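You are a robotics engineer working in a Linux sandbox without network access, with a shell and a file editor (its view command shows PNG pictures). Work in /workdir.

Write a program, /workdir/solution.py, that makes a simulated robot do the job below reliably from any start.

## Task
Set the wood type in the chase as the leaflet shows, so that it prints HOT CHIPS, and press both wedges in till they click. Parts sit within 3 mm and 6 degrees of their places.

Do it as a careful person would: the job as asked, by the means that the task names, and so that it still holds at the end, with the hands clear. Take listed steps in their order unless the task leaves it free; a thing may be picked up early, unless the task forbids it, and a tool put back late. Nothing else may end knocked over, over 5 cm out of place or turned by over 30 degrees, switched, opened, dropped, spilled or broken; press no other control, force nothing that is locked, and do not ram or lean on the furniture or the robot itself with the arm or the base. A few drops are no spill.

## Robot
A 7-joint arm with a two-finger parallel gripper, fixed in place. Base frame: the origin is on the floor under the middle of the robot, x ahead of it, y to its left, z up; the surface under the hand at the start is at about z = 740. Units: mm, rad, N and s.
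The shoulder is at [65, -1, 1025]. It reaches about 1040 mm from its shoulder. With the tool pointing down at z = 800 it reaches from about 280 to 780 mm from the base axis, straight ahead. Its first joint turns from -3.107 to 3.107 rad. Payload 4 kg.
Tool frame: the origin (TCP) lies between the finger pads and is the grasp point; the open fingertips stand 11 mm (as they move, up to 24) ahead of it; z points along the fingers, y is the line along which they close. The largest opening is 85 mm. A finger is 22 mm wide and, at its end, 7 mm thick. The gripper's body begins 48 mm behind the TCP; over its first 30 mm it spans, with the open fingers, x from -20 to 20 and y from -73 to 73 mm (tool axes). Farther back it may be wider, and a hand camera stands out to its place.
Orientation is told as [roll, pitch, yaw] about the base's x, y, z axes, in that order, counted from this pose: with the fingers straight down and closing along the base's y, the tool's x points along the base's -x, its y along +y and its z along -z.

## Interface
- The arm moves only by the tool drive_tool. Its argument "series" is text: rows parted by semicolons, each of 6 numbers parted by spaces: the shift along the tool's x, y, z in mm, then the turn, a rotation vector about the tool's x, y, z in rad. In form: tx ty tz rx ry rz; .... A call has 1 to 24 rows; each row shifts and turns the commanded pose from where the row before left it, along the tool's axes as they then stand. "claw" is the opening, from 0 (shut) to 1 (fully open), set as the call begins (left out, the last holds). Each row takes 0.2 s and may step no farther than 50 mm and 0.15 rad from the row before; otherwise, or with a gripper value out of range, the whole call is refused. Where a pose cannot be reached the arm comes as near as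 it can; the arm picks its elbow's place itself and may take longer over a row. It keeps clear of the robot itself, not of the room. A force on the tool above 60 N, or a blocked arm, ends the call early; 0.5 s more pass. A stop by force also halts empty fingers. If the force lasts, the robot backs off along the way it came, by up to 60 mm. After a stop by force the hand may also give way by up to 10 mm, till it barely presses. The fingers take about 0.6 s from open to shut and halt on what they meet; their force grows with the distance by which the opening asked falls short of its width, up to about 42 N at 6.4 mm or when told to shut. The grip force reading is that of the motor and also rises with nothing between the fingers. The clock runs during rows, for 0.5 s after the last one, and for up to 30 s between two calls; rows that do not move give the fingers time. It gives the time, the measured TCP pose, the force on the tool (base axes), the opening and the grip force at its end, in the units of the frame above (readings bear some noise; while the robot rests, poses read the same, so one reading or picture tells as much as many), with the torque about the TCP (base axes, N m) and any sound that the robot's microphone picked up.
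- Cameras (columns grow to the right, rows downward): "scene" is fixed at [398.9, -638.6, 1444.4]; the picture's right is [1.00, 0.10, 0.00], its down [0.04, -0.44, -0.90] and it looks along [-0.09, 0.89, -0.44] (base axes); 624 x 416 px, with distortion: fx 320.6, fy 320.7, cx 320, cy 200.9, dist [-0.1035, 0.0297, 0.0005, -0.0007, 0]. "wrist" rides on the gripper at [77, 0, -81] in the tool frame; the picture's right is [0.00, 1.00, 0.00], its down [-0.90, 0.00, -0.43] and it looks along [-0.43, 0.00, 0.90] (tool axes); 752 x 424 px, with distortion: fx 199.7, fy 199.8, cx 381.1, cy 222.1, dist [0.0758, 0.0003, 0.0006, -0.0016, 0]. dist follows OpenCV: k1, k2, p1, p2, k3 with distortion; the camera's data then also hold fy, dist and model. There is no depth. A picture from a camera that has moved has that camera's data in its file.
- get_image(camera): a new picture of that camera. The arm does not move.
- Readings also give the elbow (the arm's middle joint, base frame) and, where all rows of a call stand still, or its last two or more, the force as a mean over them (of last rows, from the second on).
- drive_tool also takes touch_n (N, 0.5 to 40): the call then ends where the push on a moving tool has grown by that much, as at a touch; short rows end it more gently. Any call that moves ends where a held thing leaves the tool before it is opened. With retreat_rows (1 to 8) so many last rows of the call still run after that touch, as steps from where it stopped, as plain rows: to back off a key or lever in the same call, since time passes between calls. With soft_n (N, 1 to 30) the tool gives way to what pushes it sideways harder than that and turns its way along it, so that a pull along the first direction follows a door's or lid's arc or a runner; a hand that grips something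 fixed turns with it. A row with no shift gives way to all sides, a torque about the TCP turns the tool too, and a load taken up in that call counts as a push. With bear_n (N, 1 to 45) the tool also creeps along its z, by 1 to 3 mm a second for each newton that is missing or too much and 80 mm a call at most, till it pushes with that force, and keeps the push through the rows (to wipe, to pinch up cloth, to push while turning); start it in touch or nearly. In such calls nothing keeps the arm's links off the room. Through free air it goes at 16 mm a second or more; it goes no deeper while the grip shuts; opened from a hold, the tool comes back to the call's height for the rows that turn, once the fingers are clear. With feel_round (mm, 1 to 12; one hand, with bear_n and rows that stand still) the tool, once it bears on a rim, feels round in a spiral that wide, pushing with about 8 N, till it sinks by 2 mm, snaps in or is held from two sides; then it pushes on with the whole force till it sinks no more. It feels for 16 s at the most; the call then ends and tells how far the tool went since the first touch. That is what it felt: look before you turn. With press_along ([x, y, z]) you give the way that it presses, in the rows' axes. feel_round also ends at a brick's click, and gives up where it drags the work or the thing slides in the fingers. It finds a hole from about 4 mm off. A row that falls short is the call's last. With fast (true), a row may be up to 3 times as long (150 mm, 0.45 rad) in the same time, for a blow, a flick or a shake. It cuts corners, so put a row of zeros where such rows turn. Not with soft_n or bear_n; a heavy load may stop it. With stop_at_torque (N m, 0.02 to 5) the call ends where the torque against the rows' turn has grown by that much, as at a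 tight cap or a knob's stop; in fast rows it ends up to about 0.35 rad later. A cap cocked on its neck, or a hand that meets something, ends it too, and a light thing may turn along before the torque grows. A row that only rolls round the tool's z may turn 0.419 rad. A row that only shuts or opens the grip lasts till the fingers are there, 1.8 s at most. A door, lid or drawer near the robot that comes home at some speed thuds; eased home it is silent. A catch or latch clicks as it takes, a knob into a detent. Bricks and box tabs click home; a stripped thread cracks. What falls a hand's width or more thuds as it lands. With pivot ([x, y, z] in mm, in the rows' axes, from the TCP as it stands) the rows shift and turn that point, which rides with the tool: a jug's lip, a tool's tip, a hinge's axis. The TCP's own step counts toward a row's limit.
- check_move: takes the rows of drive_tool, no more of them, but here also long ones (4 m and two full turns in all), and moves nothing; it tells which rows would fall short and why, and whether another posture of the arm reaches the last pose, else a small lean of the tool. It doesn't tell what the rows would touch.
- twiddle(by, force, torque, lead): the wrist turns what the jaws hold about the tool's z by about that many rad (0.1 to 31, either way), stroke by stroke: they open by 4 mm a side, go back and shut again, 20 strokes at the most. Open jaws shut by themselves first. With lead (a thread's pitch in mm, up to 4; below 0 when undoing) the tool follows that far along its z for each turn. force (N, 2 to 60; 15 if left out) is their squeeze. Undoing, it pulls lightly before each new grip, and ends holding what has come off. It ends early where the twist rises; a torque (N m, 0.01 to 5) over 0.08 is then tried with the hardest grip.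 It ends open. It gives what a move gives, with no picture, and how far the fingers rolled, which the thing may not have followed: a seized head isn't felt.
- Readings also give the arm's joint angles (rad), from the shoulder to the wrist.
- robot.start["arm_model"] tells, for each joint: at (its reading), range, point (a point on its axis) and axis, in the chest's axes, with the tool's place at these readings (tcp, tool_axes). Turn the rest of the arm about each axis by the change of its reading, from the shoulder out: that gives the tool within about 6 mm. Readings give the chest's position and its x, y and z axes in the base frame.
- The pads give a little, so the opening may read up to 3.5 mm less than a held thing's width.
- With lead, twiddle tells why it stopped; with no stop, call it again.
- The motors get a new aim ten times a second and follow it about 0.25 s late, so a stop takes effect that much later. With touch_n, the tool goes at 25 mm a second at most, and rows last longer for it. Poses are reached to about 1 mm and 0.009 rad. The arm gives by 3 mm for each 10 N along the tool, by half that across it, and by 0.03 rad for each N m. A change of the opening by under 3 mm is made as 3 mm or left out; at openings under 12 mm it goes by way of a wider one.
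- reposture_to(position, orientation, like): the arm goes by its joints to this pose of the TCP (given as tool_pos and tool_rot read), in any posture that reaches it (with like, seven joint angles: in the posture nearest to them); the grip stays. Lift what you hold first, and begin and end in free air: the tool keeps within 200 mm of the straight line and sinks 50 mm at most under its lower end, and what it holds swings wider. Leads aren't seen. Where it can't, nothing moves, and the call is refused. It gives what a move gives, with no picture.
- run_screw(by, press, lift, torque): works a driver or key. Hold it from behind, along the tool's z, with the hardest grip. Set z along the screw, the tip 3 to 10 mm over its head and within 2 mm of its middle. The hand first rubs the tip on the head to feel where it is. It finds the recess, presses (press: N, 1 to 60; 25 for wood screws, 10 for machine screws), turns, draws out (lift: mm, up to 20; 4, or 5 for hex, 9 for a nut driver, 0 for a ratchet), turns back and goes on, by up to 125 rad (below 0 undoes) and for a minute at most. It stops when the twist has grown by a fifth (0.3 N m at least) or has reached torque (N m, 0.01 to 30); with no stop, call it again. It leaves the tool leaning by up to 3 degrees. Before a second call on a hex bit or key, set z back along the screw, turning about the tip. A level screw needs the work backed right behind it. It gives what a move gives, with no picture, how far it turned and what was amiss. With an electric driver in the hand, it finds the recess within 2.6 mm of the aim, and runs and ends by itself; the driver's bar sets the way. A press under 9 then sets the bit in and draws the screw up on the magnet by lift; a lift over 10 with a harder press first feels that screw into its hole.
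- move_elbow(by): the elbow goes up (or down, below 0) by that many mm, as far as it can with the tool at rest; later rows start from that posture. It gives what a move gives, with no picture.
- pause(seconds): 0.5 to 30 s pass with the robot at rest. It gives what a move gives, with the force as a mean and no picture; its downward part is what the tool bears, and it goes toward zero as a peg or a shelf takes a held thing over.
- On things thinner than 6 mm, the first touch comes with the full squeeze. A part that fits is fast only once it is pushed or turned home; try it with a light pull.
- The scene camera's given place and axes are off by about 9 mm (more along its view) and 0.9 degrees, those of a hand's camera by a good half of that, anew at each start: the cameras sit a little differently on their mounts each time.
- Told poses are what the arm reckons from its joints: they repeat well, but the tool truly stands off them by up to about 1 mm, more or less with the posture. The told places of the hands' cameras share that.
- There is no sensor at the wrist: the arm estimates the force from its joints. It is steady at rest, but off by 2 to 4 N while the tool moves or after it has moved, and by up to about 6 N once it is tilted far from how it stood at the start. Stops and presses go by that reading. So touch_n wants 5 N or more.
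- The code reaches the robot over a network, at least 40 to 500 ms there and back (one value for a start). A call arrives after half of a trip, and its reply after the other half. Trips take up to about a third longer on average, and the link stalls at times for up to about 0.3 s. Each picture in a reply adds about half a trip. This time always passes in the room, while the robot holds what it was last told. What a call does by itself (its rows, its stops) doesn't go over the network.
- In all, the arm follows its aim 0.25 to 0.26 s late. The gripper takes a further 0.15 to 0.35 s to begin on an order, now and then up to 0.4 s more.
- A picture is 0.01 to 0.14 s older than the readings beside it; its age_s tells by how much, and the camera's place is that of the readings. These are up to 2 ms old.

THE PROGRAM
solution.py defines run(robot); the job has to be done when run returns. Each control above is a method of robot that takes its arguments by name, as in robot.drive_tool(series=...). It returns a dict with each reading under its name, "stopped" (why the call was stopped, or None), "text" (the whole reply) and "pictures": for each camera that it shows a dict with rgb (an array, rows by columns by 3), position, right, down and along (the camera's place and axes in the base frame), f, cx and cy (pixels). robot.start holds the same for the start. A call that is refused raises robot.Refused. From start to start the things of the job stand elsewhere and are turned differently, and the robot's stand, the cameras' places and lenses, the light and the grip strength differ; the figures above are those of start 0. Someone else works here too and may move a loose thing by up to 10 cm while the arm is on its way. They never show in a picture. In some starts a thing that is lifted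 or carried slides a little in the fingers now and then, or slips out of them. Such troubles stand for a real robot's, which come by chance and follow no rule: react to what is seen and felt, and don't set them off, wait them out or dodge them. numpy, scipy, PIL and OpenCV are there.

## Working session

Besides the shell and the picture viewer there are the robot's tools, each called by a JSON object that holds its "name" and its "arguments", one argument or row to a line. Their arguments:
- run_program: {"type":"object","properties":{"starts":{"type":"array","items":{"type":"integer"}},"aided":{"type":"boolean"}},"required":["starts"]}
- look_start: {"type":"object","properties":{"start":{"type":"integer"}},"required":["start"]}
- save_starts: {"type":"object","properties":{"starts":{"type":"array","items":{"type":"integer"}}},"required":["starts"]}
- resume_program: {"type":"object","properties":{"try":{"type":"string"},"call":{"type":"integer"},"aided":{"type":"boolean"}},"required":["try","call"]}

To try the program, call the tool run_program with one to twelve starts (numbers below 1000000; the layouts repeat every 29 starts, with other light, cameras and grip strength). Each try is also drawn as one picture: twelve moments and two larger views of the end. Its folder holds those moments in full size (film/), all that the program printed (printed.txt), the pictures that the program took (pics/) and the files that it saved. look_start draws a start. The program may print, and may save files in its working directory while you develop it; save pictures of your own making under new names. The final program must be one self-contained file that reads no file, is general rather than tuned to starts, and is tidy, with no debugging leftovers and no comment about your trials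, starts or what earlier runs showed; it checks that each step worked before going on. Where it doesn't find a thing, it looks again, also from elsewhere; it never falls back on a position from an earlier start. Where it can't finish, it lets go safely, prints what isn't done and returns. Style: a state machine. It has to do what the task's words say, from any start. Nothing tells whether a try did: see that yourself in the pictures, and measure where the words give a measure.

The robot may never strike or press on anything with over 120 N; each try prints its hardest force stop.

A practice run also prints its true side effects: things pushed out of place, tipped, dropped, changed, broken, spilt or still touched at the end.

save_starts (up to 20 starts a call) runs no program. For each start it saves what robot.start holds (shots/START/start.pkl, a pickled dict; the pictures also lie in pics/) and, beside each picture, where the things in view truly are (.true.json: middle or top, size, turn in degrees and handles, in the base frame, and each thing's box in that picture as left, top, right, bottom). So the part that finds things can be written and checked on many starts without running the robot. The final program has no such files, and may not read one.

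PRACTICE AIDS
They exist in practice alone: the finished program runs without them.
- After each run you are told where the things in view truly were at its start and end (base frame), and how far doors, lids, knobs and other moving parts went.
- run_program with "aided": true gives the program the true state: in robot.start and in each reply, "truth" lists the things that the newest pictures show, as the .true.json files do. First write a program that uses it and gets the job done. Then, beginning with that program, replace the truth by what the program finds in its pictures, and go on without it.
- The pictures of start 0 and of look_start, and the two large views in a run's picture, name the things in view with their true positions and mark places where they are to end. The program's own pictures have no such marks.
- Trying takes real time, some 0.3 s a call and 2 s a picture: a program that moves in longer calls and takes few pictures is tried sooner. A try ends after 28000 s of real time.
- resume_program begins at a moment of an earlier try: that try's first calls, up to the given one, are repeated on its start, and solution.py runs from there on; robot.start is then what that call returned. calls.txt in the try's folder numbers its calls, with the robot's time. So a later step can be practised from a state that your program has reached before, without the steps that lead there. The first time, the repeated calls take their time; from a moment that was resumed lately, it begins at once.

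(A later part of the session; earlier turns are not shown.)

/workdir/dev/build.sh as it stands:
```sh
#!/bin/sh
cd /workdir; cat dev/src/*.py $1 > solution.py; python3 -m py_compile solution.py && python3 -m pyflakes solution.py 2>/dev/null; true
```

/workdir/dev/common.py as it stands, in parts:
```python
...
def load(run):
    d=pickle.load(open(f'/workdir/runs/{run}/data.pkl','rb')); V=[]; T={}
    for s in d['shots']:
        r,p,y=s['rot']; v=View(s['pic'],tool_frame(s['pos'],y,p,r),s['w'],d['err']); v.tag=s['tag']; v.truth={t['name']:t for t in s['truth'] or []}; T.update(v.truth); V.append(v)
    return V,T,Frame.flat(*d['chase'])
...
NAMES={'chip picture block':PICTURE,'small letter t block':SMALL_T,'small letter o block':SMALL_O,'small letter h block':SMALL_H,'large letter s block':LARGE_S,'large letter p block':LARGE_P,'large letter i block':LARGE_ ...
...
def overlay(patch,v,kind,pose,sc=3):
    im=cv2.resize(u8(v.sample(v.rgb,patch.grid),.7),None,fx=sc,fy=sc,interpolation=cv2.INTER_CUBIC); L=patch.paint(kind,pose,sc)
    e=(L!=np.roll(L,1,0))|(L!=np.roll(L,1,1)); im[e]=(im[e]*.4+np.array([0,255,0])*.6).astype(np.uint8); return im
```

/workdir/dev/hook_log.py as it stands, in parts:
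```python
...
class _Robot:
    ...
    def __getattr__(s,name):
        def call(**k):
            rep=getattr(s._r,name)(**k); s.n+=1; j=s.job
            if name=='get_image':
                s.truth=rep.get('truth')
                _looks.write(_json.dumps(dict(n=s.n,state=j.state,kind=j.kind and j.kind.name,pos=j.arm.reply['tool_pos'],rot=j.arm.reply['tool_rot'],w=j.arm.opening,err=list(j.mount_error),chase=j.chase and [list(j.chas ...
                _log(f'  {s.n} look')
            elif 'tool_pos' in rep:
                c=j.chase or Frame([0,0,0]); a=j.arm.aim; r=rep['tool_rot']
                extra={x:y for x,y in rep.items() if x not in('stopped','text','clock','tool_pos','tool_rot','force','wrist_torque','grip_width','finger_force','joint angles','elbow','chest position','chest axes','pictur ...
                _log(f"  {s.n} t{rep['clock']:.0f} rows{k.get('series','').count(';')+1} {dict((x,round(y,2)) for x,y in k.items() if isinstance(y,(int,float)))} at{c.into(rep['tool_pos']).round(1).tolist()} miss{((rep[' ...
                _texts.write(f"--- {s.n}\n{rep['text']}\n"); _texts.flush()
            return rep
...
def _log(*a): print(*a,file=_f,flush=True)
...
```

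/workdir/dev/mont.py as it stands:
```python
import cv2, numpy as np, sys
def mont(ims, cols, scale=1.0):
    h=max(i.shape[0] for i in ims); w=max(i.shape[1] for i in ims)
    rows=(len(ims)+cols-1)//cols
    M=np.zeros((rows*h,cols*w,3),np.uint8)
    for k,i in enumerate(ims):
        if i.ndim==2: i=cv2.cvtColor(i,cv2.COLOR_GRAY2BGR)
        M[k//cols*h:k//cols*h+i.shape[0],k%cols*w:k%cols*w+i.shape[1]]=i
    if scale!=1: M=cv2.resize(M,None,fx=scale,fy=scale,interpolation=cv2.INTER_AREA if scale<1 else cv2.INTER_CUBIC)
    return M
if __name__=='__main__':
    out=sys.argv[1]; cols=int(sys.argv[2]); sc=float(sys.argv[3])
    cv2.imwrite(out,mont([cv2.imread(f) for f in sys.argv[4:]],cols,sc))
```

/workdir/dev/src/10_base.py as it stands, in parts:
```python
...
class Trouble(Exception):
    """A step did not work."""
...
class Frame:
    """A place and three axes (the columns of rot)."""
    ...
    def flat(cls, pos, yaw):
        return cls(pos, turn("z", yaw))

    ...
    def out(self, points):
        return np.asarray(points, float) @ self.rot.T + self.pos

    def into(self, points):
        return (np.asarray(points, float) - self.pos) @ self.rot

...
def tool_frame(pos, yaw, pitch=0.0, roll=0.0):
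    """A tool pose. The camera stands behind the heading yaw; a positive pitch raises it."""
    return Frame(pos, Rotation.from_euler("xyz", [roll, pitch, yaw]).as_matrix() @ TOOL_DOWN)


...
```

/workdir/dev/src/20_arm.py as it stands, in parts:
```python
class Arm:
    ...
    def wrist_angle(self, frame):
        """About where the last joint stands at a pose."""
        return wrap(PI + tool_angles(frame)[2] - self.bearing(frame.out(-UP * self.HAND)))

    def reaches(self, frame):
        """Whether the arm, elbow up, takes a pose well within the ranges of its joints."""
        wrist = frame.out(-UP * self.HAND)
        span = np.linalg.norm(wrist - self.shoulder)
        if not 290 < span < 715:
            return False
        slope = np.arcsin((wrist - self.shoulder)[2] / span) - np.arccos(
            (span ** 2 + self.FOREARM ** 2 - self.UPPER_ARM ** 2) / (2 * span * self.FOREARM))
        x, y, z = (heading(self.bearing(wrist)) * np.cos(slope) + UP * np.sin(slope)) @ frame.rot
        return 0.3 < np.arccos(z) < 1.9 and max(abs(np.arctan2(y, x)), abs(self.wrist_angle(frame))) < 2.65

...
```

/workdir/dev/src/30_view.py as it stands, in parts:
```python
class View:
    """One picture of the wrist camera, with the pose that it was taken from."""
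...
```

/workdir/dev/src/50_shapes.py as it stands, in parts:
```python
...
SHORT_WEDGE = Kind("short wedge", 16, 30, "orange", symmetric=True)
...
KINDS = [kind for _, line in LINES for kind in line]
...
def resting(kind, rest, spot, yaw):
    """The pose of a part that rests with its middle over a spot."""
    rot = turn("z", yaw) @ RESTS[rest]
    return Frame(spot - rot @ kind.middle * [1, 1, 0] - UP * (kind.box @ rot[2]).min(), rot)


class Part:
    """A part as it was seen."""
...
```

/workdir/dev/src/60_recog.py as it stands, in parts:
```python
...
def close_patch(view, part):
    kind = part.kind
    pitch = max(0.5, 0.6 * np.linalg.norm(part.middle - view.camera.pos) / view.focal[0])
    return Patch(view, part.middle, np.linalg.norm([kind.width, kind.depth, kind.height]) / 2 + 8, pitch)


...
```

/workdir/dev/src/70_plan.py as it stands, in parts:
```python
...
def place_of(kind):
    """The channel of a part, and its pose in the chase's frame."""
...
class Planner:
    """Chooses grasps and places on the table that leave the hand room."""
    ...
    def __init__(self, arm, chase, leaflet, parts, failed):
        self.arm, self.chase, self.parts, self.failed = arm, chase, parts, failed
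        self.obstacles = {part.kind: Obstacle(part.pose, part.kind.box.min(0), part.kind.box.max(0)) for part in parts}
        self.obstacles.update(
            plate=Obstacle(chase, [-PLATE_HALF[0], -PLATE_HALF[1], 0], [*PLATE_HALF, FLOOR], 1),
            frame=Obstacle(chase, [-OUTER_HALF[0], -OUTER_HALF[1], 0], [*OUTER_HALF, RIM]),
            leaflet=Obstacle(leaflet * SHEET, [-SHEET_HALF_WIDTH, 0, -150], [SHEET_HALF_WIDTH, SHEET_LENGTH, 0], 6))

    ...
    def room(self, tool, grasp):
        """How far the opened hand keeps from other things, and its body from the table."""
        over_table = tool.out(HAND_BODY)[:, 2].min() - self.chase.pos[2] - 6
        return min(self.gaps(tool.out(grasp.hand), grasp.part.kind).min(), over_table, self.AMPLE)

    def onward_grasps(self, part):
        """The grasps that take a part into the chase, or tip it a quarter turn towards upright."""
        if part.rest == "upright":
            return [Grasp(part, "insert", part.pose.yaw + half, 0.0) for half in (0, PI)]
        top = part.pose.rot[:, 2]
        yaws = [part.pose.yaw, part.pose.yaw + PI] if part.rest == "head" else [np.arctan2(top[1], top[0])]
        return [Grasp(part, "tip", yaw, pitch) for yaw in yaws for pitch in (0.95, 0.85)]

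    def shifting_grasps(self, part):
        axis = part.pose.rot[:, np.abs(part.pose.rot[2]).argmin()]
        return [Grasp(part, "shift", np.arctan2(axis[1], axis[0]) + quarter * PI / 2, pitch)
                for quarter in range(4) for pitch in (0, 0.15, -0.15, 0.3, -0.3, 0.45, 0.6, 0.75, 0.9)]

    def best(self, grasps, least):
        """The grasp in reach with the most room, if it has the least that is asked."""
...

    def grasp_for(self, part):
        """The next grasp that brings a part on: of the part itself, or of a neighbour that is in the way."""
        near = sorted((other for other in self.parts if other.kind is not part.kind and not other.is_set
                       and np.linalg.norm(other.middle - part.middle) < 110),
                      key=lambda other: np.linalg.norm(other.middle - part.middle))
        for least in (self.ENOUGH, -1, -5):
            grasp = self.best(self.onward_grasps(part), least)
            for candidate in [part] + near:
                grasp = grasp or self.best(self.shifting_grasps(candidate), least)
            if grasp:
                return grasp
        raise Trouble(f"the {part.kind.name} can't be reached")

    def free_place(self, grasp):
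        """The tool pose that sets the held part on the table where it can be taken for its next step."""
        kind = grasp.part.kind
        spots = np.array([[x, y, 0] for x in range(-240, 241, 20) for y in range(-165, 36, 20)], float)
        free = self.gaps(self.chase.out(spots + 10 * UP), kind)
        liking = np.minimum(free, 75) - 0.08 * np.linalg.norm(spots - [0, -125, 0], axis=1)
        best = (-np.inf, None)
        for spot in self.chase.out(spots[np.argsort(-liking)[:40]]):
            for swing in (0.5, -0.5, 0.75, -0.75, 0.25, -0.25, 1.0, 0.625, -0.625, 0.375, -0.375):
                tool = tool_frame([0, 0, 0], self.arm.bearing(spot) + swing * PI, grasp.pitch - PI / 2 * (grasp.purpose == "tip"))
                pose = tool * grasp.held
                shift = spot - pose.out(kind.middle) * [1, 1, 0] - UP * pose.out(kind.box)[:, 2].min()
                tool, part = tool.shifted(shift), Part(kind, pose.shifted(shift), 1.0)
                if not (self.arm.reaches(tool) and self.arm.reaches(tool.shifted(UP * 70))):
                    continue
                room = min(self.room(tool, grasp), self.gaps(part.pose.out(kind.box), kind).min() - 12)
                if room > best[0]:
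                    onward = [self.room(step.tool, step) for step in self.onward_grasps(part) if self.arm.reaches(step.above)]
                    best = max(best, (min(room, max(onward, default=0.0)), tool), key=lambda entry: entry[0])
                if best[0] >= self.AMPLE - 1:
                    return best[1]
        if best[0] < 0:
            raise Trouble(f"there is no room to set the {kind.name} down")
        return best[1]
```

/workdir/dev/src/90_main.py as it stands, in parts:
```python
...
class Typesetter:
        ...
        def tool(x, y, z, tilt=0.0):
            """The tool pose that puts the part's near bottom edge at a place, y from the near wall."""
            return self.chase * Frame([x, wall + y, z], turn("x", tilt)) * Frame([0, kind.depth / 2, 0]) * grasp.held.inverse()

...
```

```bash
cd /workdir/dev; python3 - <<'E'
p='src/20_arm.py'; s=open(p).read()
s=s.replace('''    def reaches(self, frame):
        """Whether the arm, elbow up, takes a pose well within the ranges of its joints."""''','''    def reaches(self, frame, spare=0.0):
        """Whether the arm, elbow up, takes a pose within the ranges of its joints, with an angle to spare."""''')
s=s.replace("if not 290 < span < 715:","if not 290 + 100 * spare < span < 718 - 100 * spare:")
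s=s.replace("return 0.3 < np.arccos(z) < 1.9 and max(abs(np.arctan2(y, x)), abs(self.wrist_angle(frame))) < 2.65",
"return (0.3 + spare < np.arccos(z) < 1.9 - spare\n                and max(abs(np.arctan2(y, x)), abs(self.wrist_angle(frame))) < 2.83 - spare)")
open(p,'w').write(s)
p='src/70_plan.py'; s=open(p).read()
i=s.index('    def grasp_for'); j=s.index('    def free_place')
s=s[:i]+'''    def own_grasp(self, part, least):
        return self.best(self.onward_grasps(part), least) or self.best(self.shifting_grasps(part), least)

    def grasp_for(self, part):
        """The next grasp that brings a part on: of the part itself, or of a neighbour that is in the way."""
        near = [other for other in self.parts if other is not part and not other.is_set
                and np.linalg.norm(other.middle - part.middle) < 130]
        for least in (self.ENOUGH, -1, -5):
            grasp = self.own_grasp(part, least)
            for other in near:
                rest = [third for third in self.parts if third is not other]
                if not grasp and Planner(self.arm, self.chase, self.leaflet, rest, self.failed).own_grasp(part, least + 1):
                    grasp = self.best(self.shifting_grasps(other), least)
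            if grasp:
                return grasp
        raise Trouble(f"the {part.kind.name} can't be reached")

'''+s[j:]
s=s.replace("self.arm, self.chase, self.parts, self.failed = arm, chase, parts, failed","self.arm, self.chase, self.leaflet, self.parts, self.failed = arm, chase, leaflet, parts, failed")
s=s.replace("""                    onward = [self.room(step.tool, step) for step in self.onward_grasps(part) if self.arm.reaches(step.above)]
""","""                    onward = [self.room(step.tool, step) for step in self.onward_grasps(part)
                              if self.arm.reaches(step.tool, 0.08) and self.arm.reaches(step.above, 0.08)]
""")
s=s.replace("np.argsort(-liking)[:40]","np.argsort(-liking)[:120]").replace("range(-240, 241, 20) for y in range(-165, 36, 20)","range(-300, 301, 30) for y in range(-165, 36, 25)")
open(p,'w').write(s)
E
python3 t11.py
```

```text
0 [354. 487.] i|i|i|i|ti|i|i|i|i|i|sti| 0.4
1 [402. 454.] i|i|i|s.60i|sti|i|i|i|i|i|sti| 0.7
2 [426. 416.] i|i|i|i|sti|i|i|i|i|i|ti| 0.3
3 [436. 398.] i|i|i|i|ti|i|i|i|i|i|sti| 0.3
4 [321. 526.] i|i|s.15i|i|sti|i|i|i|i|i|sti| 0.4
5 [362. 489.] i|s.15i|i|i|sti|i|i|i|i|i|sti| 0.7
6 [356. 420.] i|i|i|i|sti|i|i|i|i|s.15i|sti| 1.6
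7 [446. 409.] i|i|i|i|ti|i|i|i|i|i|sti| 0.5
8 [458. 508.] i|i|i|i|s.15ti|i|s.30i|i|s0.30i|i|s(-5)ti| 1.1
9 [384. 384.] i|i|i|i|ti|i|i|i|i|i|sti| 1.3
10 [353. 482.] i|i|s.60i|i|ti|s.90i|i|i|i|i|sti| 0.4
11 [356. 490.] i|i|i|i|s.15ti|i|i|i|i|i|sti| 0.3
12 [428. 483.] i|i(-3)|i|i|sti|i|i|s.15i|s.90i|i|sti| 1.2
13 [486. 474.] i|s.30i|s.30i|i|sti|i|i|i|s.15i|i|ti| 0.4
14 [330. 437.] i|i|i|i|ti|i|i|i|i|i|ti| 0.1
15 [389. 450.] i|i|s.30i|i|sti|i|i|i|s.15i|i|sti| 0.6
16 [464. 455.] i|i|i|i|t(2)i|i|i|i|i|i|sti| 0.4
17 [431. 416.] i|i|i|i|s.60ti|i|i|i|i|i|sti| 0.5
18 [495. 420.] i|i|i|i|sti|s0.15i|i|i|i|s0.30i|ti| 0.5
19 [438. 342.] i|i|i|i|s0.15ti|i|i|i|i|i|sti| 1.0
20 nochase
21 [466. 454.] s0.15i|i|i|i|ti|i|s.15i|i|i|i|sti| 0.4
22 [390. 516.] i|i|i|i|sti|i|i|i|i|i|t(2)i| 0.3
23 [397. 380.] i|i|i|i|ti|i|i|i|i|i|ti| 0.2
24 [325. 454.] i|i|i|i|ti|i|i|i|i|i|sti| 0.5
25 [491. 418.] i|s.15i|s0.15i|i|sti|i|i|s.15i|s0.15i|i|ti| 0.5
26 [390. 447.] i|i|i|i|sti|i|i|i|i|i|ti| 0.3
27 [473. 450.] i|i|s0.15i|i|t(2)i|i|s0.15i|i|i|i|ti| 0.3
28 [365. 488.] i|i|i|s.15i|s.30ti|i|i|i|i|i|sti| 0.4
Counter({'insert': 308, 'shift': 62, 'tip': 56})
```

```bash
cd /workdir; dev/build.sh dev/hook_log.py
```

```text
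(no output)
```

{"name": "run_program", "arguments": {
  "starts": [14],
  "aided": true
}}

```text
start 14: the program ran to its end; ended at 221 s after 135 calls; force stops 0; side effects: none; picture: runs/008_start14/film.png
truly, at the start (base frame, mm): chip picture block middle [64.0, 457.0, 752.0], turned 145.0 degrees; small letter t block middle [247.0, 342.0, 752.0], turned -132.0 degrees; small letter o block middle [198.0, 658.0, 752.0], turned 93.0 degrees; small letter h block middle [305.0, 300.0, 752.0], turned 109.0 degrees; large letter s block middle [156.0, 477.0, 752.0], turned -178.0 degrees; large letter p block middle [111.0, 605.0, 752.0], turned 155.0 degrees; large letter i block middle [462.0, 322.0, 752.0], turned 1.0 degrees; large letter h block middle [301.0, 615.0, 752.0], turned 97.0 degrees; large letter c block middle [272.0, 225.0, 752.0], turned 101.0 degrees; short wedge middle [234.0, 584.0, 748.0], turned 24.0 degrees; long wedge middle [495.0, 236.0, 748.0], turned 121.0 degrees; proof card middle [673.0, 398.0, 741.0], turned -52.0 degrees
truly, at the end (base frame, mm): chip picture block middle [314.0, 507.0, 760.0], turned -45.0 degrees; small letter t block middle [348.0, 474.0, 760.0], turned -45.0 degrees; small letter o block middle [365.0, 457.0, 760.0], turned 135.0 degrees; small letter h block middle [385.0, 437.0, 760.0], turned 135.0 degrees; large letter s block middle [156.0, 477.0, 752.0], turned -178.0 degrees; large letter p block middle [111.0, 605.0, 752.0], turned 155.0 degrees; large letter i block middle [462.0, 322.0, 752.0], turned 1.0 degrees; large letter h block middle [301.0, 615.0, 752.0], turned 97.0 degrees; large letter c block middle [272.0, 225.0, 752.0], turned 101.0 degrees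; short wedge middle [228.0, 353.0, 757.0], turned -25.0 degrees; long wedge middle [495.0, 236.0, 748.0], turned 121.0 degrees; tube lid middle [-87.0, 606.0, 748.0], turned -45.0 degrees; title type leaflet middle [502.0, 637.0, 873.0], turned -41.0 degrees; tube lid middle [37.0, 730.0, 748.0], turned -45.0 degrees
LOCATE: the short wedge is not seen clearly
Not done: short wedge, large S, large P, large I, large H, large C, long wedge
```

```bash
cd /workdir/runs/008_start14; grep -v "^  [0-9]* look" log.txt | sed -n '1,4p;14,200p' | cut -c1-200 | awk '/^INSERT small H/{f=0} {print}' | head -120
```

```text
FIND_CHASE None
CALIBRATE None
  2 t4 rows7 {'claw': 1.0} at[-0.6, -29.8, 300.9] miss[-0.6, 0.2, 0.9] rpy[-0.2, -0.2, 28.8] F[0.2, 0.3, -1.1] w85.1 j[-0.6, 0.3, 1.4, 1.6]  {"joints allow a turn about the tool's z of": [5.061, -2.09
  3 t5 rows3 {} at[0.1, -20.1, 199.6] miss[0.1, -0.1, -0.4] rpy[0.1, -0.1, 28.8] F[1.2, -1.8, 0.4] w85.1 j[-0.6, 0.4, 1.2, 1.6]  {"joints allow a turn about the tool's z of": [5.76, -2.094]}
  23 t25 rows3 {} at[30.1, 0.6, 129.5] miss[0.1, 0.6, -0.5] rpy[-0.3, -19.8, -179.8] F[2.3, -1.0, -2.9] w85.1 j[0.3, -0.6, 1.0, -1.1]  {"joints allow a turn about the tool's z of": [2.269, -5.585]}
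 chase [327.13 452.44 740.15] -45.0 [ 1.13 -0.84 -5.6   0.09  0.78  0.45]
SURVEY None
  25 t29 rows14 {'claw': 1.0} at[-270.4, -80.0, 190.5] miss[-0.4, 0.0, 0.5] rpy[0.1, 0.0, -90.0] F[0.1, 2.0, -2.0] w85.1 j[0.1, -0.1, 1.3, -0.7]  {"joints allow a turn about the tool's z of": [2.618, 
  27 t31 rows5 {'claw': 1.0} at[-89.8, -80.5, 189.8] miss[0.2, -0.5, -0.2] rpy[0.0, -0.1, -90.1] F[0.9, -0.4, -0.1] w85.1 j[0.1, -0.0, 1.1, -0.4]  {"joints allow a turn about the tool's z of": [3.142,
  29 t32 rows5 {'claw': 1.0} at[90.0, -80.5, 189.4] miss[-0.0, -0.5, -0.6] rpy[-0.2, -0.1, -90.0] F[0.1, 0.4, -0.4] w85.1 j[0.1, -0.1, 1.0, -0.0]  {"joints allow a turn about the tool's z of": [4.014,
  31 t34 rows5 {'claw': 1.0} at[270.4, -79.8, 190.0] miss[0.4, 0.2, -0.0] rpy[-0.2, 0.0, -90.0] F[0.1, 0.2, -2.9] w85.1 j[0.2, -0.1, 1.0, 0.4]  {"joints allow a turn about the tool's z of": [4.363, -3
  33 t36 rows4 {'claw': 1.0} at[270.2, 20.1, 189.2] miss[0.2, 0.1, -0.8] rpy[0.1, 28.6, -89.8] F[-0.8, -2.2, -3.7] w85.1 j[-0.0, -0.4, 0.4, 0.7]  {"joints allow a turn about the tool's z of": [4.363, 
  35 t37 rows5 {'claw': 1.0} at[90.2, 19.4, 189.2] miss[0.2, -0.6, -0.8] rpy[0.1, 28.7, -89.9] F[0.3, -1.7, -3.0] w85.1 j[0.3, -0.2, 0.3, 0.1]  {"joints allow a turn about the tool's z of": [4.014, -4
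  37 t39 rows5 {'claw': 1.0} at[-89.7, 20.1, 189.4] miss[0.3, 0.1, -0.6] rpy[0.2, 28.7, -89.8] F[0.5, -0.9, -4.6] w85.1 j[0.6, -0.1, 0.5, -0.4]  {"joints allow a turn about the tool's z of": [0.175, -
  39 t41 rows5 {'claw': 1.0} at[-270.7, 20.5, 189.4] miss[-0.7, 0.5, -0.6] rpy[0.2, 28.7, -90.0] F[0.5, -0.4, -3.8] w85.1 j[0.6, -0.1, 0.7, -0.7]  {"joints allow a turn about the tool's z of": [0.524,
 leaflet [ -0. 156.   0.] -41.0
   short wedge side [-157.   28.] 0.97 0.68
   long wedge side [273. -33.] 0.95 0.68
   large I upright [189.   3.] 0.91 0.63
   large S upright [-137. -103.] 0.88 0.59
   large P upright [-260.  -45.] 0.85 0.59
   large C upright [ 124. -199.] 0.88 0.55
   large H upright [-132.   97.] 0.88 0.44
   picture block upright [-189. -183.] 0.76 0.42
   small T upright [  23. -135.] 0.71 0.4
   small H upright [  94. -123.] 0.73 0.39
   small O upright [-235.   54.] 0.63 0.36
 cpu 29.8
CHOOSE None
LOCATE picture block
  41 t77 rows22 {'claw': np.float64(0.6)} at[-188.3, -182.8, 78.6] miss[0.2, -0.3, -1.0] rpy[0.1, 0.1, -170.4] F[1.3, 1.8, 0.5] w51.2 j[0.1, -0.1, 0.7, -2.1]  {"joints allow a turn about the tool's z 
 plan picture block upright insert pitch 0.0 score 0.78 [-188.2 -183.    11.4] room 8.0
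 cpu 4.1
PICK picture block
  43 t82 rows2 {'claw': np.float64(0.46)} at[-188.4, -183.1, 66.9] miss[-0.2, -0.2, -0.7] rpy[0.0, 0.0, -169.9] F[0.8, -1.1, -0.9] w39.2 j[0.1, -0.1, 0.7, -2.1]  {"joints allow a turn about the tool's
  44 t84 rows6 {'touch_n': 10} at[-188.4, -183.0, 37.3] miss[-0.2, -0.0, -0.3] rpy[0.0, 0.0, -169.9] F[-0.0, 0.3, -0.6] w39.2 j[0.1, -0.1, 0.6, -2.0]  {"joints allow a turn about the tool's z of": [1.
  45 t86 rows1 {'claw': 0.0} at[-188.4, -183.0, 37.3] miss[-0.2, -0.0, -0.3] rpy[0.0, 0.1, -169.9] F[-0.1, 0.2, -0.5] w30.1 j[0.1, -0.1, 0.6, -2.0]  {'mean force': [0.17, 0.22, -0.54], "joints allow a
INSERT picture block
  46 t86 rows2 {} at[-188.3, -182.4, 87.6] miss[-0.1, 0.5, 0.2] rpy[0.0, 0.0, -169.9] F[0.4, -1.6, -2.8] w30.1 j[0.1, -0.1, 0.8, -2.1]  {"joints allow a turn about the tool's z of": [1.047, -6.283]}
  47 t92 rows24 {} at[-44.2, 24.5, 88.9] miss[-0.7, -0.1, -0.6] rpy[11.6, 0.6, -0.0] F[-0.6, -0.8, -3.2] w30.1 j[-0.6, 0.7, 0.8, 0.7]  {"joints allow a turn about the tool's z of": [5.061, -2.618]}
  48 t93 rows1 {} at[-43.8, 24.3, 89.1] miss[-0.3, -0.3, -0.4] rpy[11.6, 0.5, -0.1] F[0.4, -1.2, -2.1] w30.1 j[-0.6, 0.7, 0.8, 0.7]  {'mean force': [-0.63, -1.07, -2.16], "joints allow a turn about th
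  49 t94 rows1 {} at[-44.1, 25.7, 75.4] miss[-0.7, 1.1, -0.1] rpy[11.3, 0.0, 0.2] F[0.8, -2.2, -2.6] w30.1 j[-0.5, 0.7, 0.7, 0.7]  {"joints allow a turn about the tool's z of": [5.061, -2.618]}
 slide 2.77 [-2.45 -0.   -0.73] [0.  0.5 0. ]
  51 t97 rows5 {'touch_n': 10} at[-43.8, 24.5, 56.0] miss[-0.3, -0.1, -0.3] rpy[11.4, 0.1, 0.2] F[1.4, -0.1, -2.2] w30.1 j[-0.5, 0.7, 0.7, 0.6]  {"joints allow a turn about the tool's z of": [5.061, -
  52 t98 rows4 {} at[-44.3, 29.5, 54.3] miss[-0.8, 0.2, 0.2] rpy[-0.1, 0.1, 0.2] F[0.8, -1.2, -0.8] w30.1 j[-0.6, 0.6, 1.0, 0.9]  {"joints allow a turn about the tool's z of": [4.887, -2.443]}
  53 t100 rows4 {'touch_n': 15} at[-43.5, 29.9, 45.3] miss[-0.0, -0.0, -0.5] rpy[-0.1, 0.1, 0.1] F[0.1, -0.1, -0.2] w30.1 j[-0.6, 0.6, 1.0, 0.8]  {"joints allow a turn about the tool's z of": [4.887, 
  54 t101 rows3 {'touch_n': 10} at[-47.6, 30.3, 45.3] miss[-0.1, 0.2, -0.5] rpy[-0.2, 0.1, 0.1] F[2.1, -1.1, 0.4] w30.1 j[-0.6, 0.6, 1.0, 0.8]  {"joints allow a turn about the tool's z of": [4.887, -2
  55 t102 rows1 {'claw': 0.41} at[-47.6, 30.1, 45.4] miss[-0.1, 0.0, -0.4] rpy[-0.1, 0.1, 0.1] F[0.8, 0.1, -0.4] w34.7 j[-0.6, 0.6, 1.0, 0.8]  {'mean force': [0.71, -0.74, -0.42], "joints allow a turn
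  56 t104 rows3 {} at[-47.6, 29.7, 87.5] miss[-0.1, -0.4, -0.3] rpy[-0.1, 0.2, 0.1] F[1.6, -0.5, -0.1] w34.7 j[-0.6, 0.6, 1.1, 0.9]  {"joints allow a turn about the tool's z of": [4.887, -2.443]}
CHECK picture block
 set [2.8 0.1 0. ] 0.0 0.79
CHOOSE picture block
LOCATE small T
  58 t108 rows13 {'claw': np.float64(0.6)} at[23.1, -135.0, 79.1] miss[-0.1, -0.4, -0.5] rpy[-0.1, 0.1, -87.2] F[-0.9, 1.6, -1.6] w50.9 j[-0.3, 0.2, 0.6, -0.5]  {"joints allow a turn about the tool's 
 plan small T upright insert pitch 0.0 score 0.78 [  22.7 -135.3   11.4] room 8.0
PICK small T
  60 t112 rows2 {'claw': np.float64(0.46)} at[22.7, -136.0, 67.2] miss[0.0, -0.7, -0.4] rpy[-0.1, 0.1, -87.1] F[0.1, -1.1, 0.6] w38.7 j[-0.2, 0.2, 0.6, -0.5]  {"joints allow a turn about the tool's z 
  61 t113 rows6 {'touch_n': 10} at[22.3, -135.3, 37.0] miss[-0.4, -0.0, -0.6] rpy[-0.1, 0.0, -87.1] F[1.4, -0.1, 0.9] w38.7 j[-0.2, 0.3, 0.5, -0.5]  {"joints allow a turn about the tool's z of": [4.01
  62 t114 rows1 {'claw': 0.0} at[22.3, -135.5, 37.1] miss[-0.4, -0.2, -0.5] rpy[-0.1, 0.0, -87.1] F[1.3, -0.2, 1.2] w30.1 j[-0.2, 0.3, 0.5, -0.5]  {'mean force': [0.9, -1.13, 1.14], "joints allow a tu
INSERT small T
  63 t115 rows2 {} at[22.8, -136.1, 87.2] miss[0.1, -0.8, 0.1] rpy[-0.1, 0.0, -87.2] F[1.4, -0.7, -3.3] w30.1 j[-0.3, 0.2, 0.6, -0.4]  {"joints allow a turn about the tool's z of": [3.84, -4.363]}
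  64 t119 rows15 {} at[3.8, 25.1, 89.3] miss[0.0, 0.4, -0.1] rpy[11.7, -0.1, -0.1] F[0.4, -2.5, -2.1] w30.1 j[-0.6, 0.7, 0.7, 0.7]  {"joints allow a turn about the tool's z of": [5.236, -2.618]}
  65 t120 rows1 {} at[4.0, 25.0, 75.2] miss[0.1, 0.3, -0.2] rpy[11.7, -0.1, -0.2] F[0.4, -1.5, -1.8] w30.1 j[-0.5, 0.7, 0.7, 0.7]  {"joints allow a turn about the tool's z of": [5.236, -2.618]}
 slide 4.29 [-3.11  0.    2.5 ] [-0.  1.  0.]
  67 t122 rows5 {'touch_n': 10} at[3.2, 24.6, 56.2] miss[-0.6, -0.1, 0.0] rpy[11.6, -0.1, -0.2] F[0.4, -2.1, 1.1] w30.1 j[-0.5, 0.7, 0.7, 0.7]  {"joints allow a turn about the tool's z of": [5.236, -2
  68 t123 rows4 {} at[3.3, 29.4, 53.1] miss[-0.6, 0.0, -0.8] rpy[-0.1, -0.1, -0.1] F[3.0, 0.5, -3.1] w30.1 j[-0.6, 0.6, 1.0, 0.9]  {"joints allow a turn about the tool's z of": [5.061, -2.443]}
  69 t124 rows4 {'touch_n': 15} at[4.1, 30.2, 47.7] miss[0.3, 0.3, 2.1] rpy[0.0, 0.0, -0.1] F[3.0, -4.3, 4.4] w30.1 j[-0.6, 0.6, 1.0, 0.9]  {"joints allow a turn about the tool's z of": [5.061, -2.443
  70 t126 rows3 {'touch_n': 10} at[2.3, 30.1, 47.5] miss[2.5, -0.0, 1.9] rpy[-0.1, -0.3, -0.1] F[3.5, -4.2, 4.9] w30.1 j[-0.6, 0.6, 1.0, 0.9]  {"joints allow a turn about the tool's z of": [5.061, -2.
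  71 t127 rows1 {'claw': 0.41} at[2.3, 30.1, 47.6] miss[2.5, -0.0, 2.0] rpy[-0.1, -0.3, -0.1] F[0.3, -1.0, -1.6] w34.7 j[-0.6, 0.6, 1.0, 0.9]  {'mean force': [-0.5, -0.9, -1.49], "joints allow a turn 
  72 t128 rows3 {} at[0.2, 30.6, 87.1] miss[0.4, 0.4, -0.5] rpy[-0.2, 0.2, -0.1] F[1.1, -2.4, -2.7] w34.7 j[-0.6, 0.6, 1.1, 0.9]  {"joints allow a turn about the tool's z of": [5.061, -2.443]}
CHECK small T
 set [4.  0.2 0. ] -0.6 0.65
CHOOSE small T
LOCATE small O
  74 t131 rows8 {'claw': np.float64(0.6)} at[-235.5, 53.8, 78.7] miss[-0.1, 0.1, -0.9] rpy[-0.1, 0.1, -43.6] F[1.7, -1.6, -1.8] w50.9 j[-0.4, 0.4, 1.3, 0.1]  {"joints allow a turn about the tool's z o
 plan small O upright insert pitch 0.0 score 0.73 [-234.8   53.4   11.4] room 8.0
PICK small O
  76 t134 rows2 {'claw': np.float64(0.46)} at[-234.1, 54.2, 67.4] miss[0.7, 0.7, -0.2] rpy[-0.1, 0.1, -43.6] F[1.0, 0.1, -2.4] w38.7 j[-0.4, 0.4, 1.3, 0.1]  {"joints allow a turn about the tool's z of
  77 t135 rows6 {'touch_n': 10} at[-235.0, 53.5, 36.9] miss[-0.2, 0.1, -0.7] rpy[-0.1, 0.1, -43.6] F[0.6, -0.1, -0.1] w38.7 j[-0.4, 0.4, 1.2, 0.1]  {"joints allow a turn about the tool's z of": [3.491
  78 t136 rows1 {'claw': 0.0} at[-235.2, 53.5, 37.3] miss[-0.4, 0.1, -0.3] rpy[-0.1, 0.1, -43.6] F[0.7, -0.1, 0.6] w30.1 j[-0.4, 0.4, 1.2, 0.1]  {'mean force': [0.39, -0.59, 0.22], "joints allow a tur
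INSERT small O
  79 t137 rows2 {} at[-234.4, 53.5, 86.7] miss[0.4, 0.0, -0.7] rpy[-0.2, 0.0, -43.6] F[1.3, -0.2, -2.5] w30.1 j[-0.4, 0.4, 1.3, 0.1]  {"joints allow a turn about the tool's z of": [3.491, -3.142]}
  80 t140 rows9 {} at[29.0, 25.0, 90.0] miss[0.3, 0.3, 0.5] rpy[11.2, 0.1, 0.1] F[-0.4, -0.8, -2.8] w30.1 j[-0.6, 0.7, 0.7, 0.8]  {"joints allow a turn about the tool's z of": [5.236, -2.618]}
  81 t141 rows1 {} at[28.6, 25.2, 75.3] miss[-0.0, 0.5, -0.2] rpy[11.1, 0.1, 0.1] F[-1.4, -1.4, -1.5] w30.1 j[-0.6, 0.7, 0.7, 0.8]  {"joints allow a turn about the tool's z of": [5.236, -2.618]}
 slide 2.49 [-1.39 -0.    0.4 ] [-0.   3.8 -0. ]
  83 t143 rows5 {'touch_n': 10} at[28.5, 24.3, 56.0] miss[-0.2, -0.3, -0.3] rpy[11.1, 0.1, 0.1] F[1.5, -0.4, 0.8] w30.1 j[-0.5, 0.7, 0.6, 0.8]  {"joints allow a turn about the tool's z of": [5.236, -2
  84 t144 rows4 {} at[29.0, 29.4, 53.7] miss[0.3, 0.0, -0.4] rpy[-0.1, 0.0, 0.1] F[0.8, -0.3, -0.9] w30.1 j[-0.6, 0.6, 1.0, 0.9]  {"joints allow a turn about the tool's z of": [5.061, -2.443]}
  85 t145 rows4 {'touch_n': 15} at[29.0, 29.6, 45.5] miss[0.3, -0.3, -0.3] rpy[0.0, -0.1, 0.1] F[1.3, -0.9, 1.5] w30.1 j[-0.6, 0.6, 0.9, 0.9]  {"joints allow a turn about the tool's z of": [5.061, -2.
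  86 t146 rows3 {'touch_n': 10} at[24.9, 29.9, 45.3] miss[0.2, -0.2, -0.5] rpy[0.0, -0.1, 0.1] F[1.7, -2.7, -2.6] w30.1 j[-0.6, 0.6, 0.9, 0.9]  {"joints allow a turn about the tool's z of": [5.061, -2
  87 t148 rows1 {'claw': 0.41} at[24.7, 30.7, 45.3] miss[0.0, 0.6, -0.5] rpy[0.0, -0.1, 0.1] F[-0.2, -2.5, -1.6] w34.7 j[-0.6, 0.6, 1.0, 0.9]  {'mean force': [-1.55, -2.23, -1.81], "joints allow a tur
  88 t149 rows3 {} at[25.0, 30.4, 87.7] miss[0.4, 0.2, -0.1] rpy[0.1, 0.0, 0.1] F[1.1, -0.1, -2.5] w34.7 j[-0.6, 0.6, 1.0, 1.0]  {"joints allow a turn about the tool's z of": [5.061, -2.443]}
CHECK small O
 set [ 1.  -0.1  0. ] 0.7 0.62
CHOOSE small O
LOCATE small H
  90 t152 rows7 {'claw': np.float64(0.6)} at[93.9, -123.6, 79.2] miss[0.1, 0.0, -0.4] rpy[0.3, 0.0, -26.3] F[0.9, 0.1, -0.6] w50.9 j[-0.5, 0.5, 0.7, 0.5]  {"joints allow a turn about the tool's z of":
 plan small H upright insert pitch 0.0 score 0.71 [  93.7 -123.3   11.4] room 8.0
PICK small H
  92 t154 rows2 {'claw': np.float64(0.46)} at[93.7, -122.7, 67.0] miss[0.0, 0.6, -0.6] rpy[0.2, -0.1, -26.3] F[0.6, -0.8, 0.9] w38.7 j[-0.5, 0.5, 0.6, 0.5]  {"joints allow a turn about the tool's z of
  93 t156 rows6 {'touch_n': 10} at[93.9, -123.5, 37.0] miss[0.2, -0.2, -0.6] rpy[0.2, -0.1, -26.3] F[2.1, -0.6, 0.1] w38.7 j[-0.4, 0.6, 0.5, 0.5]  {"joints allow a turn about the tool's z of": [5.236,
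  94 t157 rows1 {'claw': 0.0} at[93.9, -123.4, 37.3] miss[0.2, -0.1, -0.3] rpy[0.2, -0.1, -26.3] F[2.9, -1.5, 0.7] w30.1 j[-0.4, 0.6, 0.5, 0.5]  {'mean force': [1.01, -2.52, 0.43], "joints allow a tur
INSERT small H
  95 t158 rows2 {} at[93.6, -123.0, 87.3] miss[-0.1, 0.3, -0.1] rpy[0.2, -0.1, -26.3] F[-0.6, -0.4, -2.5] w30.1 j[-0.5, 0.5, 0.7, 0.6]  {"joints allow a turn about the tool's z of": [5.236, -3.142]}
  96 t160 rows7 {} at[56.9, 25.5, 89.3] miss[0.3, 1.1, -0.2] rpy[11.6, -0.3, -0.2] F[0.1, -1.2, -2.2] w30.1 j[-0.6, 0.7, 0.7, 0.8]  {"joints allow a turn about the tool's z of": [5.411, -2.618]}
  97 t160 rows1 {} at[56.0, 24.7, 74.8] miss[-0.5, 0.2, -0.7] rpy[11.6, -0.3, -0.2] F[0.2, -2.1, -3.9] w30.1 j[-0.5, 0.7, 0.7, 0.8]  {"joints allow a turn about the tool's z of": [5.411, -2.618]}
 slide 5.18 [-2.66 -0.    3.05] [-0.   3.6  0. ]
  99 t162 rows5 {'touch_n': 10} at[56.4, 24.3, 56.2] miss[-0.2, -0.2, -0.1] rpy[11.5, -0.3, -0.2] F[1.0, 0.1, -1.2] w30.1 j[-0.5, 0.7, 0.6, 0.8]  {"joints allow a turn about the tool's z of": [5.411, 
  100 t164 rows4 {} at[56.6, 29.4, 54.1] miss[0.1, 0.2, 0.0] rpy[0.2, -0.2, 0.3] F[1.3, 1.4, -0.7] w30.1 j[-0.6, 0.6, 0.9, 1.0]  {"joints allow a turn about the tool's z of": [5.236, -2.443]}
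  101 t165 rows4 {'touch_n': 15} at[56.0, 29.1, 45.4] miss[-0.5, -0.7, -0.4] rpy[0.1, -0.2, 0.3] F[0.0, 0.0, 0.7] w30.1 j[-0.6, 0.6, 0.9, 1.0]  {"joints allow a turn about the tool's z of": [5.236, -2
  102 t166 rows3 {'touch_n': 10} at[52.5, 30.0, 45.5] miss[0.0, 0.0, -0.3] rpy[0.1, -0.2, 0.3] F[1.3, -1.1, -1.0] w30.1 j[-0.6, 0.6, 0.9, 1.0]  {"joints allow a turn about the tool's z of": [5.236, -2
  103 t168 rows1 {'claw': 0.41} at[52.5, 30.0, 45.5] miss[0.0, 0.0, -0.3] rpy[0.1, -0.2, 0.3] F[0.9, -0.8, -1.2] w34.7 j[-0.6, 0.6, 0.9, 1.0]  {'mean force': [0.14, -1.25, -1.15], "joints allow a turn
  104 t169 rows3 {} at[52.9, 30.5, 87.6] miss[0.4, 0.5, -0.2] rpy[0.2, -0.2, 0.2] F[1.1, 0.7, -3.0] w34.7 j[-0.7, 0.6, 1.0, 1.0]  {"joints allow a turn about the tool's z of": [5.236, -2.443]}
CHECK small H
 set [ 0.4 -0.3  0. ] -0.0 0.6
CHOOSE small H
LOCATE short wedge
  106 t175 rows24 {'claw': np.float64(0.6)} at[-131.9, -2.0, 105.6] miss[-0.1, 0.1, 0.6] rpy[-0.2, 38.8, -111.1] F[-1.2, -0.4, -2.4] w50.9 j[0.5, 0.6, 0.4, -1.7]  {"joints allow a turn about the tool'
  107 t177 rows3 {'claw': np.float64(0.6)} at[-162.9, 13.2, 72.9] miss[-0.4, 0.2, -0.1] rpy[-0.2, 54.3, -111.1] F[-1.4, 0.8, -2.8] w50.9 j[0.3, 1.3, 0.7, -2.5]  {"joints allow a turn about the tool's 
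  108 t178 rows1 {} at[-163.0, 13.1, 68.3] miss[-0.5, 0.1, 0.3] rpy[-0.2, 54.2, -111.0] F[-0.7, -1.1, -2.9] w50.9 j[0.3, 1.3, 0.7, -2.5]  {"joints allow a turn about the tool's z of": [0.0, -5.585]}
 plan short wedge side tip pitch 0.95 score 0.95 [-156.7   26.9    8. ] room 8.0
```

```bash
cd /workdir/dev; cat >> common.py <<'E'
BY={k.name:k for k in KINDS}
def looks(run,only=None):
    d=glob.glob(f'/workdir/runs/{run}*')[0]; V=[]; T={}
    for line in open(d+'/looks.jsonl'):
        s=json.loads(line)
        for t in s['truth'] or []: T[t['name']]=t
        if only and not only(s): continue
        f=f"{d}/pics/{s['n']:03d}_wrist"; pic=json.load(open(f+'.json')); pic['rgb']=cv2.imread(f+'.png')[...,::-1]
        r,p,y=s['rot']; v=View(pic,tool_frame(s['pos'],y,p,r),s['w'],np.array(s['err'])); v.s=s; v.n=s['n']; v.state=s['state']; v.kind=BY.get(s['kind'])
        v.chase=s['chase'] and Frame.flat(*s['chase']); v.leaflet=s['leaflet'] and Frame.flat(*s['leaflet']); v.held=s['held'] and (BY[s['held'][0]],Frame(*s['held'][1:]))
        v.truth={NAMES.get(t['name'],t['name']):t for t in s['truth'] or []}; V.append(v)
    return V,T
E
python3 - <<'E'
p='/workdir/dev/hook_log.py'; s=open(p).read()
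s=s.replace("'pictures','truth')}","'pictures','truth','mean force') and not x.startswith('joints allow')}")
s=s.replace("{dict((x,round(y,2)) for x,y in k.items() if isinstance(y,(int,float)))}","{' '.join(f'{x[:2]}{y:.2g}' for x,y in k.items() if isinstance(y,(int,float)))}")
s=s.replace("""{rep['stopped'] or ''} {extra or ''}")""","""{rep['stopped'] or ''} {extra or ''}".replace(', ',','))""")
s=s.replace("                _log(f'  {s.n} look')\n","")
open(p,'w').write(s)
E
cat > t13.py <<'E'
from common import *
V,T=looks('008',lambda s:s['state'] in('insert','check','set_down','locate'))
ims=[]
for v in V:
    if v.held:
        k,h=v.held; e=v.tool*h; t=v.truth.get(k)
        print(v.n,k.name,'truth-exp in tool',t and ((np.array(t['centre'])+[.8,-1.2,0]-e.out(k.middle))@v.tool.rot).round(1),t and t['tilt'])
        ims.append(overlay(close_patch(v,Part(k,e,1)),v,k,e,2))
    elif v.state=='check':
        t=v.truth.get(v.kind); print(v.n,'check',t and (v.chase.into(np.array(t['centre'])+[.8,-1.2,0])-place_of(v.kind)[1].pos).round(1))
    elif v.kind is SHORT_WEDGE and v.n>115 and len(ims)<8:
        t=v.truth[v.kind]; print(t); e=resting(v.kind,'upright',np.array([*t['centre'][:2],740.])+[.8,-1.2,0],np.radians(t['yaw'])); ims.append(overlay(close_patch(v,Part(v.kind,e,1)),v,v.kind,e,2))
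cv2.imwrite('m1.png',mont(ims,4))
E
python3 t13.py; grep -A100 "^PICK short" ../runs/008_start14/log.txt | sed 's/{"joints.*//; s/{.mean.*//' | cut -c1-150 | head -16
```

```text
PICK short wedge
  110 t181 rows3 {'claw': np.float64(0.46)} at[-162.6, 12.9, 55.9] miss[-0.4, 0.5, -0.1] rpy[-0.1, 54.2, -110.9] F[-0.5, -0.8, -3.3] w38.7 j[0.3, 1.4,
  111 t182 rows6 {'touch_n': 10} at[-162.6, 12.2, 26.3] miss[-0.5, -0.2, 0.3] rpy[-0.1, 54.2, -110.9] F[-0.8, 0.7, -3.5] w38.7 j[0.3, 1.4, 0.7, -2.6] 
  112 t184 rows1 {'claw': 0.0} at[-162.3, 12.3, 26.3] miss[-0.2, -0.1, 0.3] rpy[-0.1, 54.2, -110.4] F[-2.2, 0.6, -4.4] w30.1 j[0.3, 1.4, 0.7, -2.7]  
SET_DOWN short wedge
  113 t185 rows3 {} at[-161.4, 12.6, 77.2] miss[0.7, 0.2, 0.9] rpy[0.2, 54.4, -110.4] F[-2.1, 2.3, -4.0] w30.1 j[0.3, 1.4, 0.7, -2.5]  
  114 t190 rows21 {} at[16.8, -134.5, 82.9] miss[-0.4, -0.6, 0.0] rpy[-0.1, -35.6, -160.1] F[0.8, -2.1, -1.7] w30.1 j[-0.7, -0.1, 0.8, -1.2]  
  115 t190 rows2 {} at[17.3, -134.5, 57.4] miss[0.2, -0.6, -0.5] rpy[-0.1, -35.6, -160.6] F[2.5, -2.7, -2.0] w30.1 j[-0.7, -0.0, 0.7, -1.2]  
  116 look
 slide 2.11 [-0.67 -0.    0.73] [-0.  -3.4 -0. ]
  117 t192 rows4 {'touch_n': 8} at[16.8, -134.5, 37.7] miss[-0.3, -0.6, -0.2] rpy[-0.1, -35.5, -160.5] F[2.3, -5.2, -1.8] w30.1 j[-0.7, -0.0, 0.7, -1.
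  118 t193 rows4 {'touch_n': 8} at[17.2, -134.0, 32.8] miss[0.1, -0.1, 0.4] rpy[-0.1, -35.6, -160.5] F[3.1, -3.5, -0.2] w30.1 j[-0.7, -0.0, 0.7, -1.2]
  119 t194 rows1 {'claw': 0.46} at[17.2, -134.0, 32.8] miss[0.1, -0.1, 0.4] rpy[-0.1, -35.6, -160.5] F[3.1, -3.3, -1.3] w38.7 j[-0.7, -0.0, 0.7, -1.2]
  120 t196 rows3 {} at[17.1, -134.4, 74.3] miss[-0.0, -0.5, -0.1] rpy[-0.2, -35.5, -160.5] F[2.5, -4.0, -4.6] w38.7 j[-0.7, -0.1, 0.8, -1.2]  
LOCATE short wedge
  121 t198 rows10 {'claw': np.float64(0.6)} at[-0.2, -140.6, 86.8] miss[-0.2, -0.6, 0.5] rpy[0.0, -0.1, -160.2] F[1.3, -0.6, -1.6] w52.0 j[-0.4, 0.3, Traceback (most recent call last):
  File "/workdir/dev/t13.py", line 2, in <module>
    V,T=looks('008',lambda s:s['state'] in('insert','check','set_down','locate'))
        ~~~~~^^^^^^^^^^^^^^^^^^^^^^^^^^^^^^^^^^^^^^^^^^^^^^^^^^^^^^^^^^^^^^^^^^^^
  File "/workdir/dev/common.py", line 24, in looks
    f=f"{d}/pics/{s['n']:03d}_wrist"; pic=json.load(open(f+'.json')); pic['rgb']=cv2.imread(f+'.png')[...,::-1]
                                                    ~~~~^^^^^^^^^^^
FileNotFoundError: [Errno 2] No such file or directory: '/workdir/runs/008_start14/pics/042_wrist.json'
```

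```bash
cd /workdir/runs/008_start14; ls pics | grep json | tr '\n' ' '; ls; grep -c get_image calls.txt; grep get_image calls.txt | cut -d' ' -f1 | tr '\n' ' '
```

```text
000_scene.json 000_wrist.json 001_wrist.json 004_wrist.json 007_wrist.json 009_wrist.json 011_wrist.json 013_wrist.json 016_wrist.json 018_wrist.json 020_wrist.json 023_wrist.json 025_wrist.json 027_wrist.json 030_wrist.json 032_wrist.json 034_wrist.json 037_wrist.json 039_wrist.json 041_wrist.json 043_wrist.json 046_wrist.json 049_wrist.json 059_wrist.json 068_wrist.json 070_wrist.json 079_wrist.json 087_wrist.json 089_wrist.json 098_wrist.json 106_wrist.json 108_wrist.json 116_wrist.json 124_wrist.json 129_wrist.json 137_wrist.json 143_wrist.json 147_wrist.json 149_wrist.json 152_wrist.json 155_wrist.json 158_wrist.json calls.txt
film
film.png
log.txt
looks.jsonl
pics
printed.txt
solution.py
texts.txt
40
1 4 6 8 10 12 14 16 18 20 22 24 26 28 30 32 34 36 38 40 42 50 57 59 66 73 75 82 89 91 98 105 109 116 122 125 127 130 132 135 
```

```bash
cd /workdir/dev; python3 - <<'E'
p='common.py'; s=open(p).read()
s=s.replace("for line in open(d+'/looks.jsonl'):","L=open(d+'/looks.jsonl').readlines(); F=sorted(glob.glob(d+'/pics/*_wrist.png'),key=lambda f:int(f.split('/')[-1].split('_')[0]))[-len(L):]\n    for line,f in zip(L,F):")
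s=s.replace("""f=f"{d}/pics/{s['n']:03d}_wrist"; ""","f=f[:-4]; ")
open(p,'w').write(s)
E
python3 t13.py
```

```text
50 picture block truth-exp in tool [-2.1 -0.4  0.1] 11
57 check [ 1.9 -0.4 11.9]
66 small T truth-exp in tool [-0.6  0.4 -0.8] 12
73 check [ 4.1 -0.4 11.9]
82 small O truth-exp in tool [-0.2 -0.5 -0.1] 11
89 check [ 0.7  0.3 11.9]
98 small H truth-exp in tool [-0.2 -0.1 -0.5] 12
105 check [ 0.9 -0.4 11.9]
116 short wedge truth-exp in tool [ 0.9  0.7 -1. ] 0
{'name': 'short wedge', 'centre': [228.0, 353.0, 757.0], 'size': [16.0, 30.0, 34.0], 'yaw': -25.0, 'tilt': 0, 'foot_top_z': [740.0, 774.0]}
{'name': 'short wedge', 'centre': [228.0, 353.0, 757.0], 'size': [16.0, 30.0, 34.0], 'yaw': -25.0, 'tilt': 0, 'foot_top_z': [740.0, 774.0]}
{'name': 'short wedge', 'centre': [228.0, 353.0, 757.0], 'size': [16.0, 30.0, 34.0], 'yaw': -25.0, 'tilt': 0, 'foot_top_z': [740.0, 774.0]}
```

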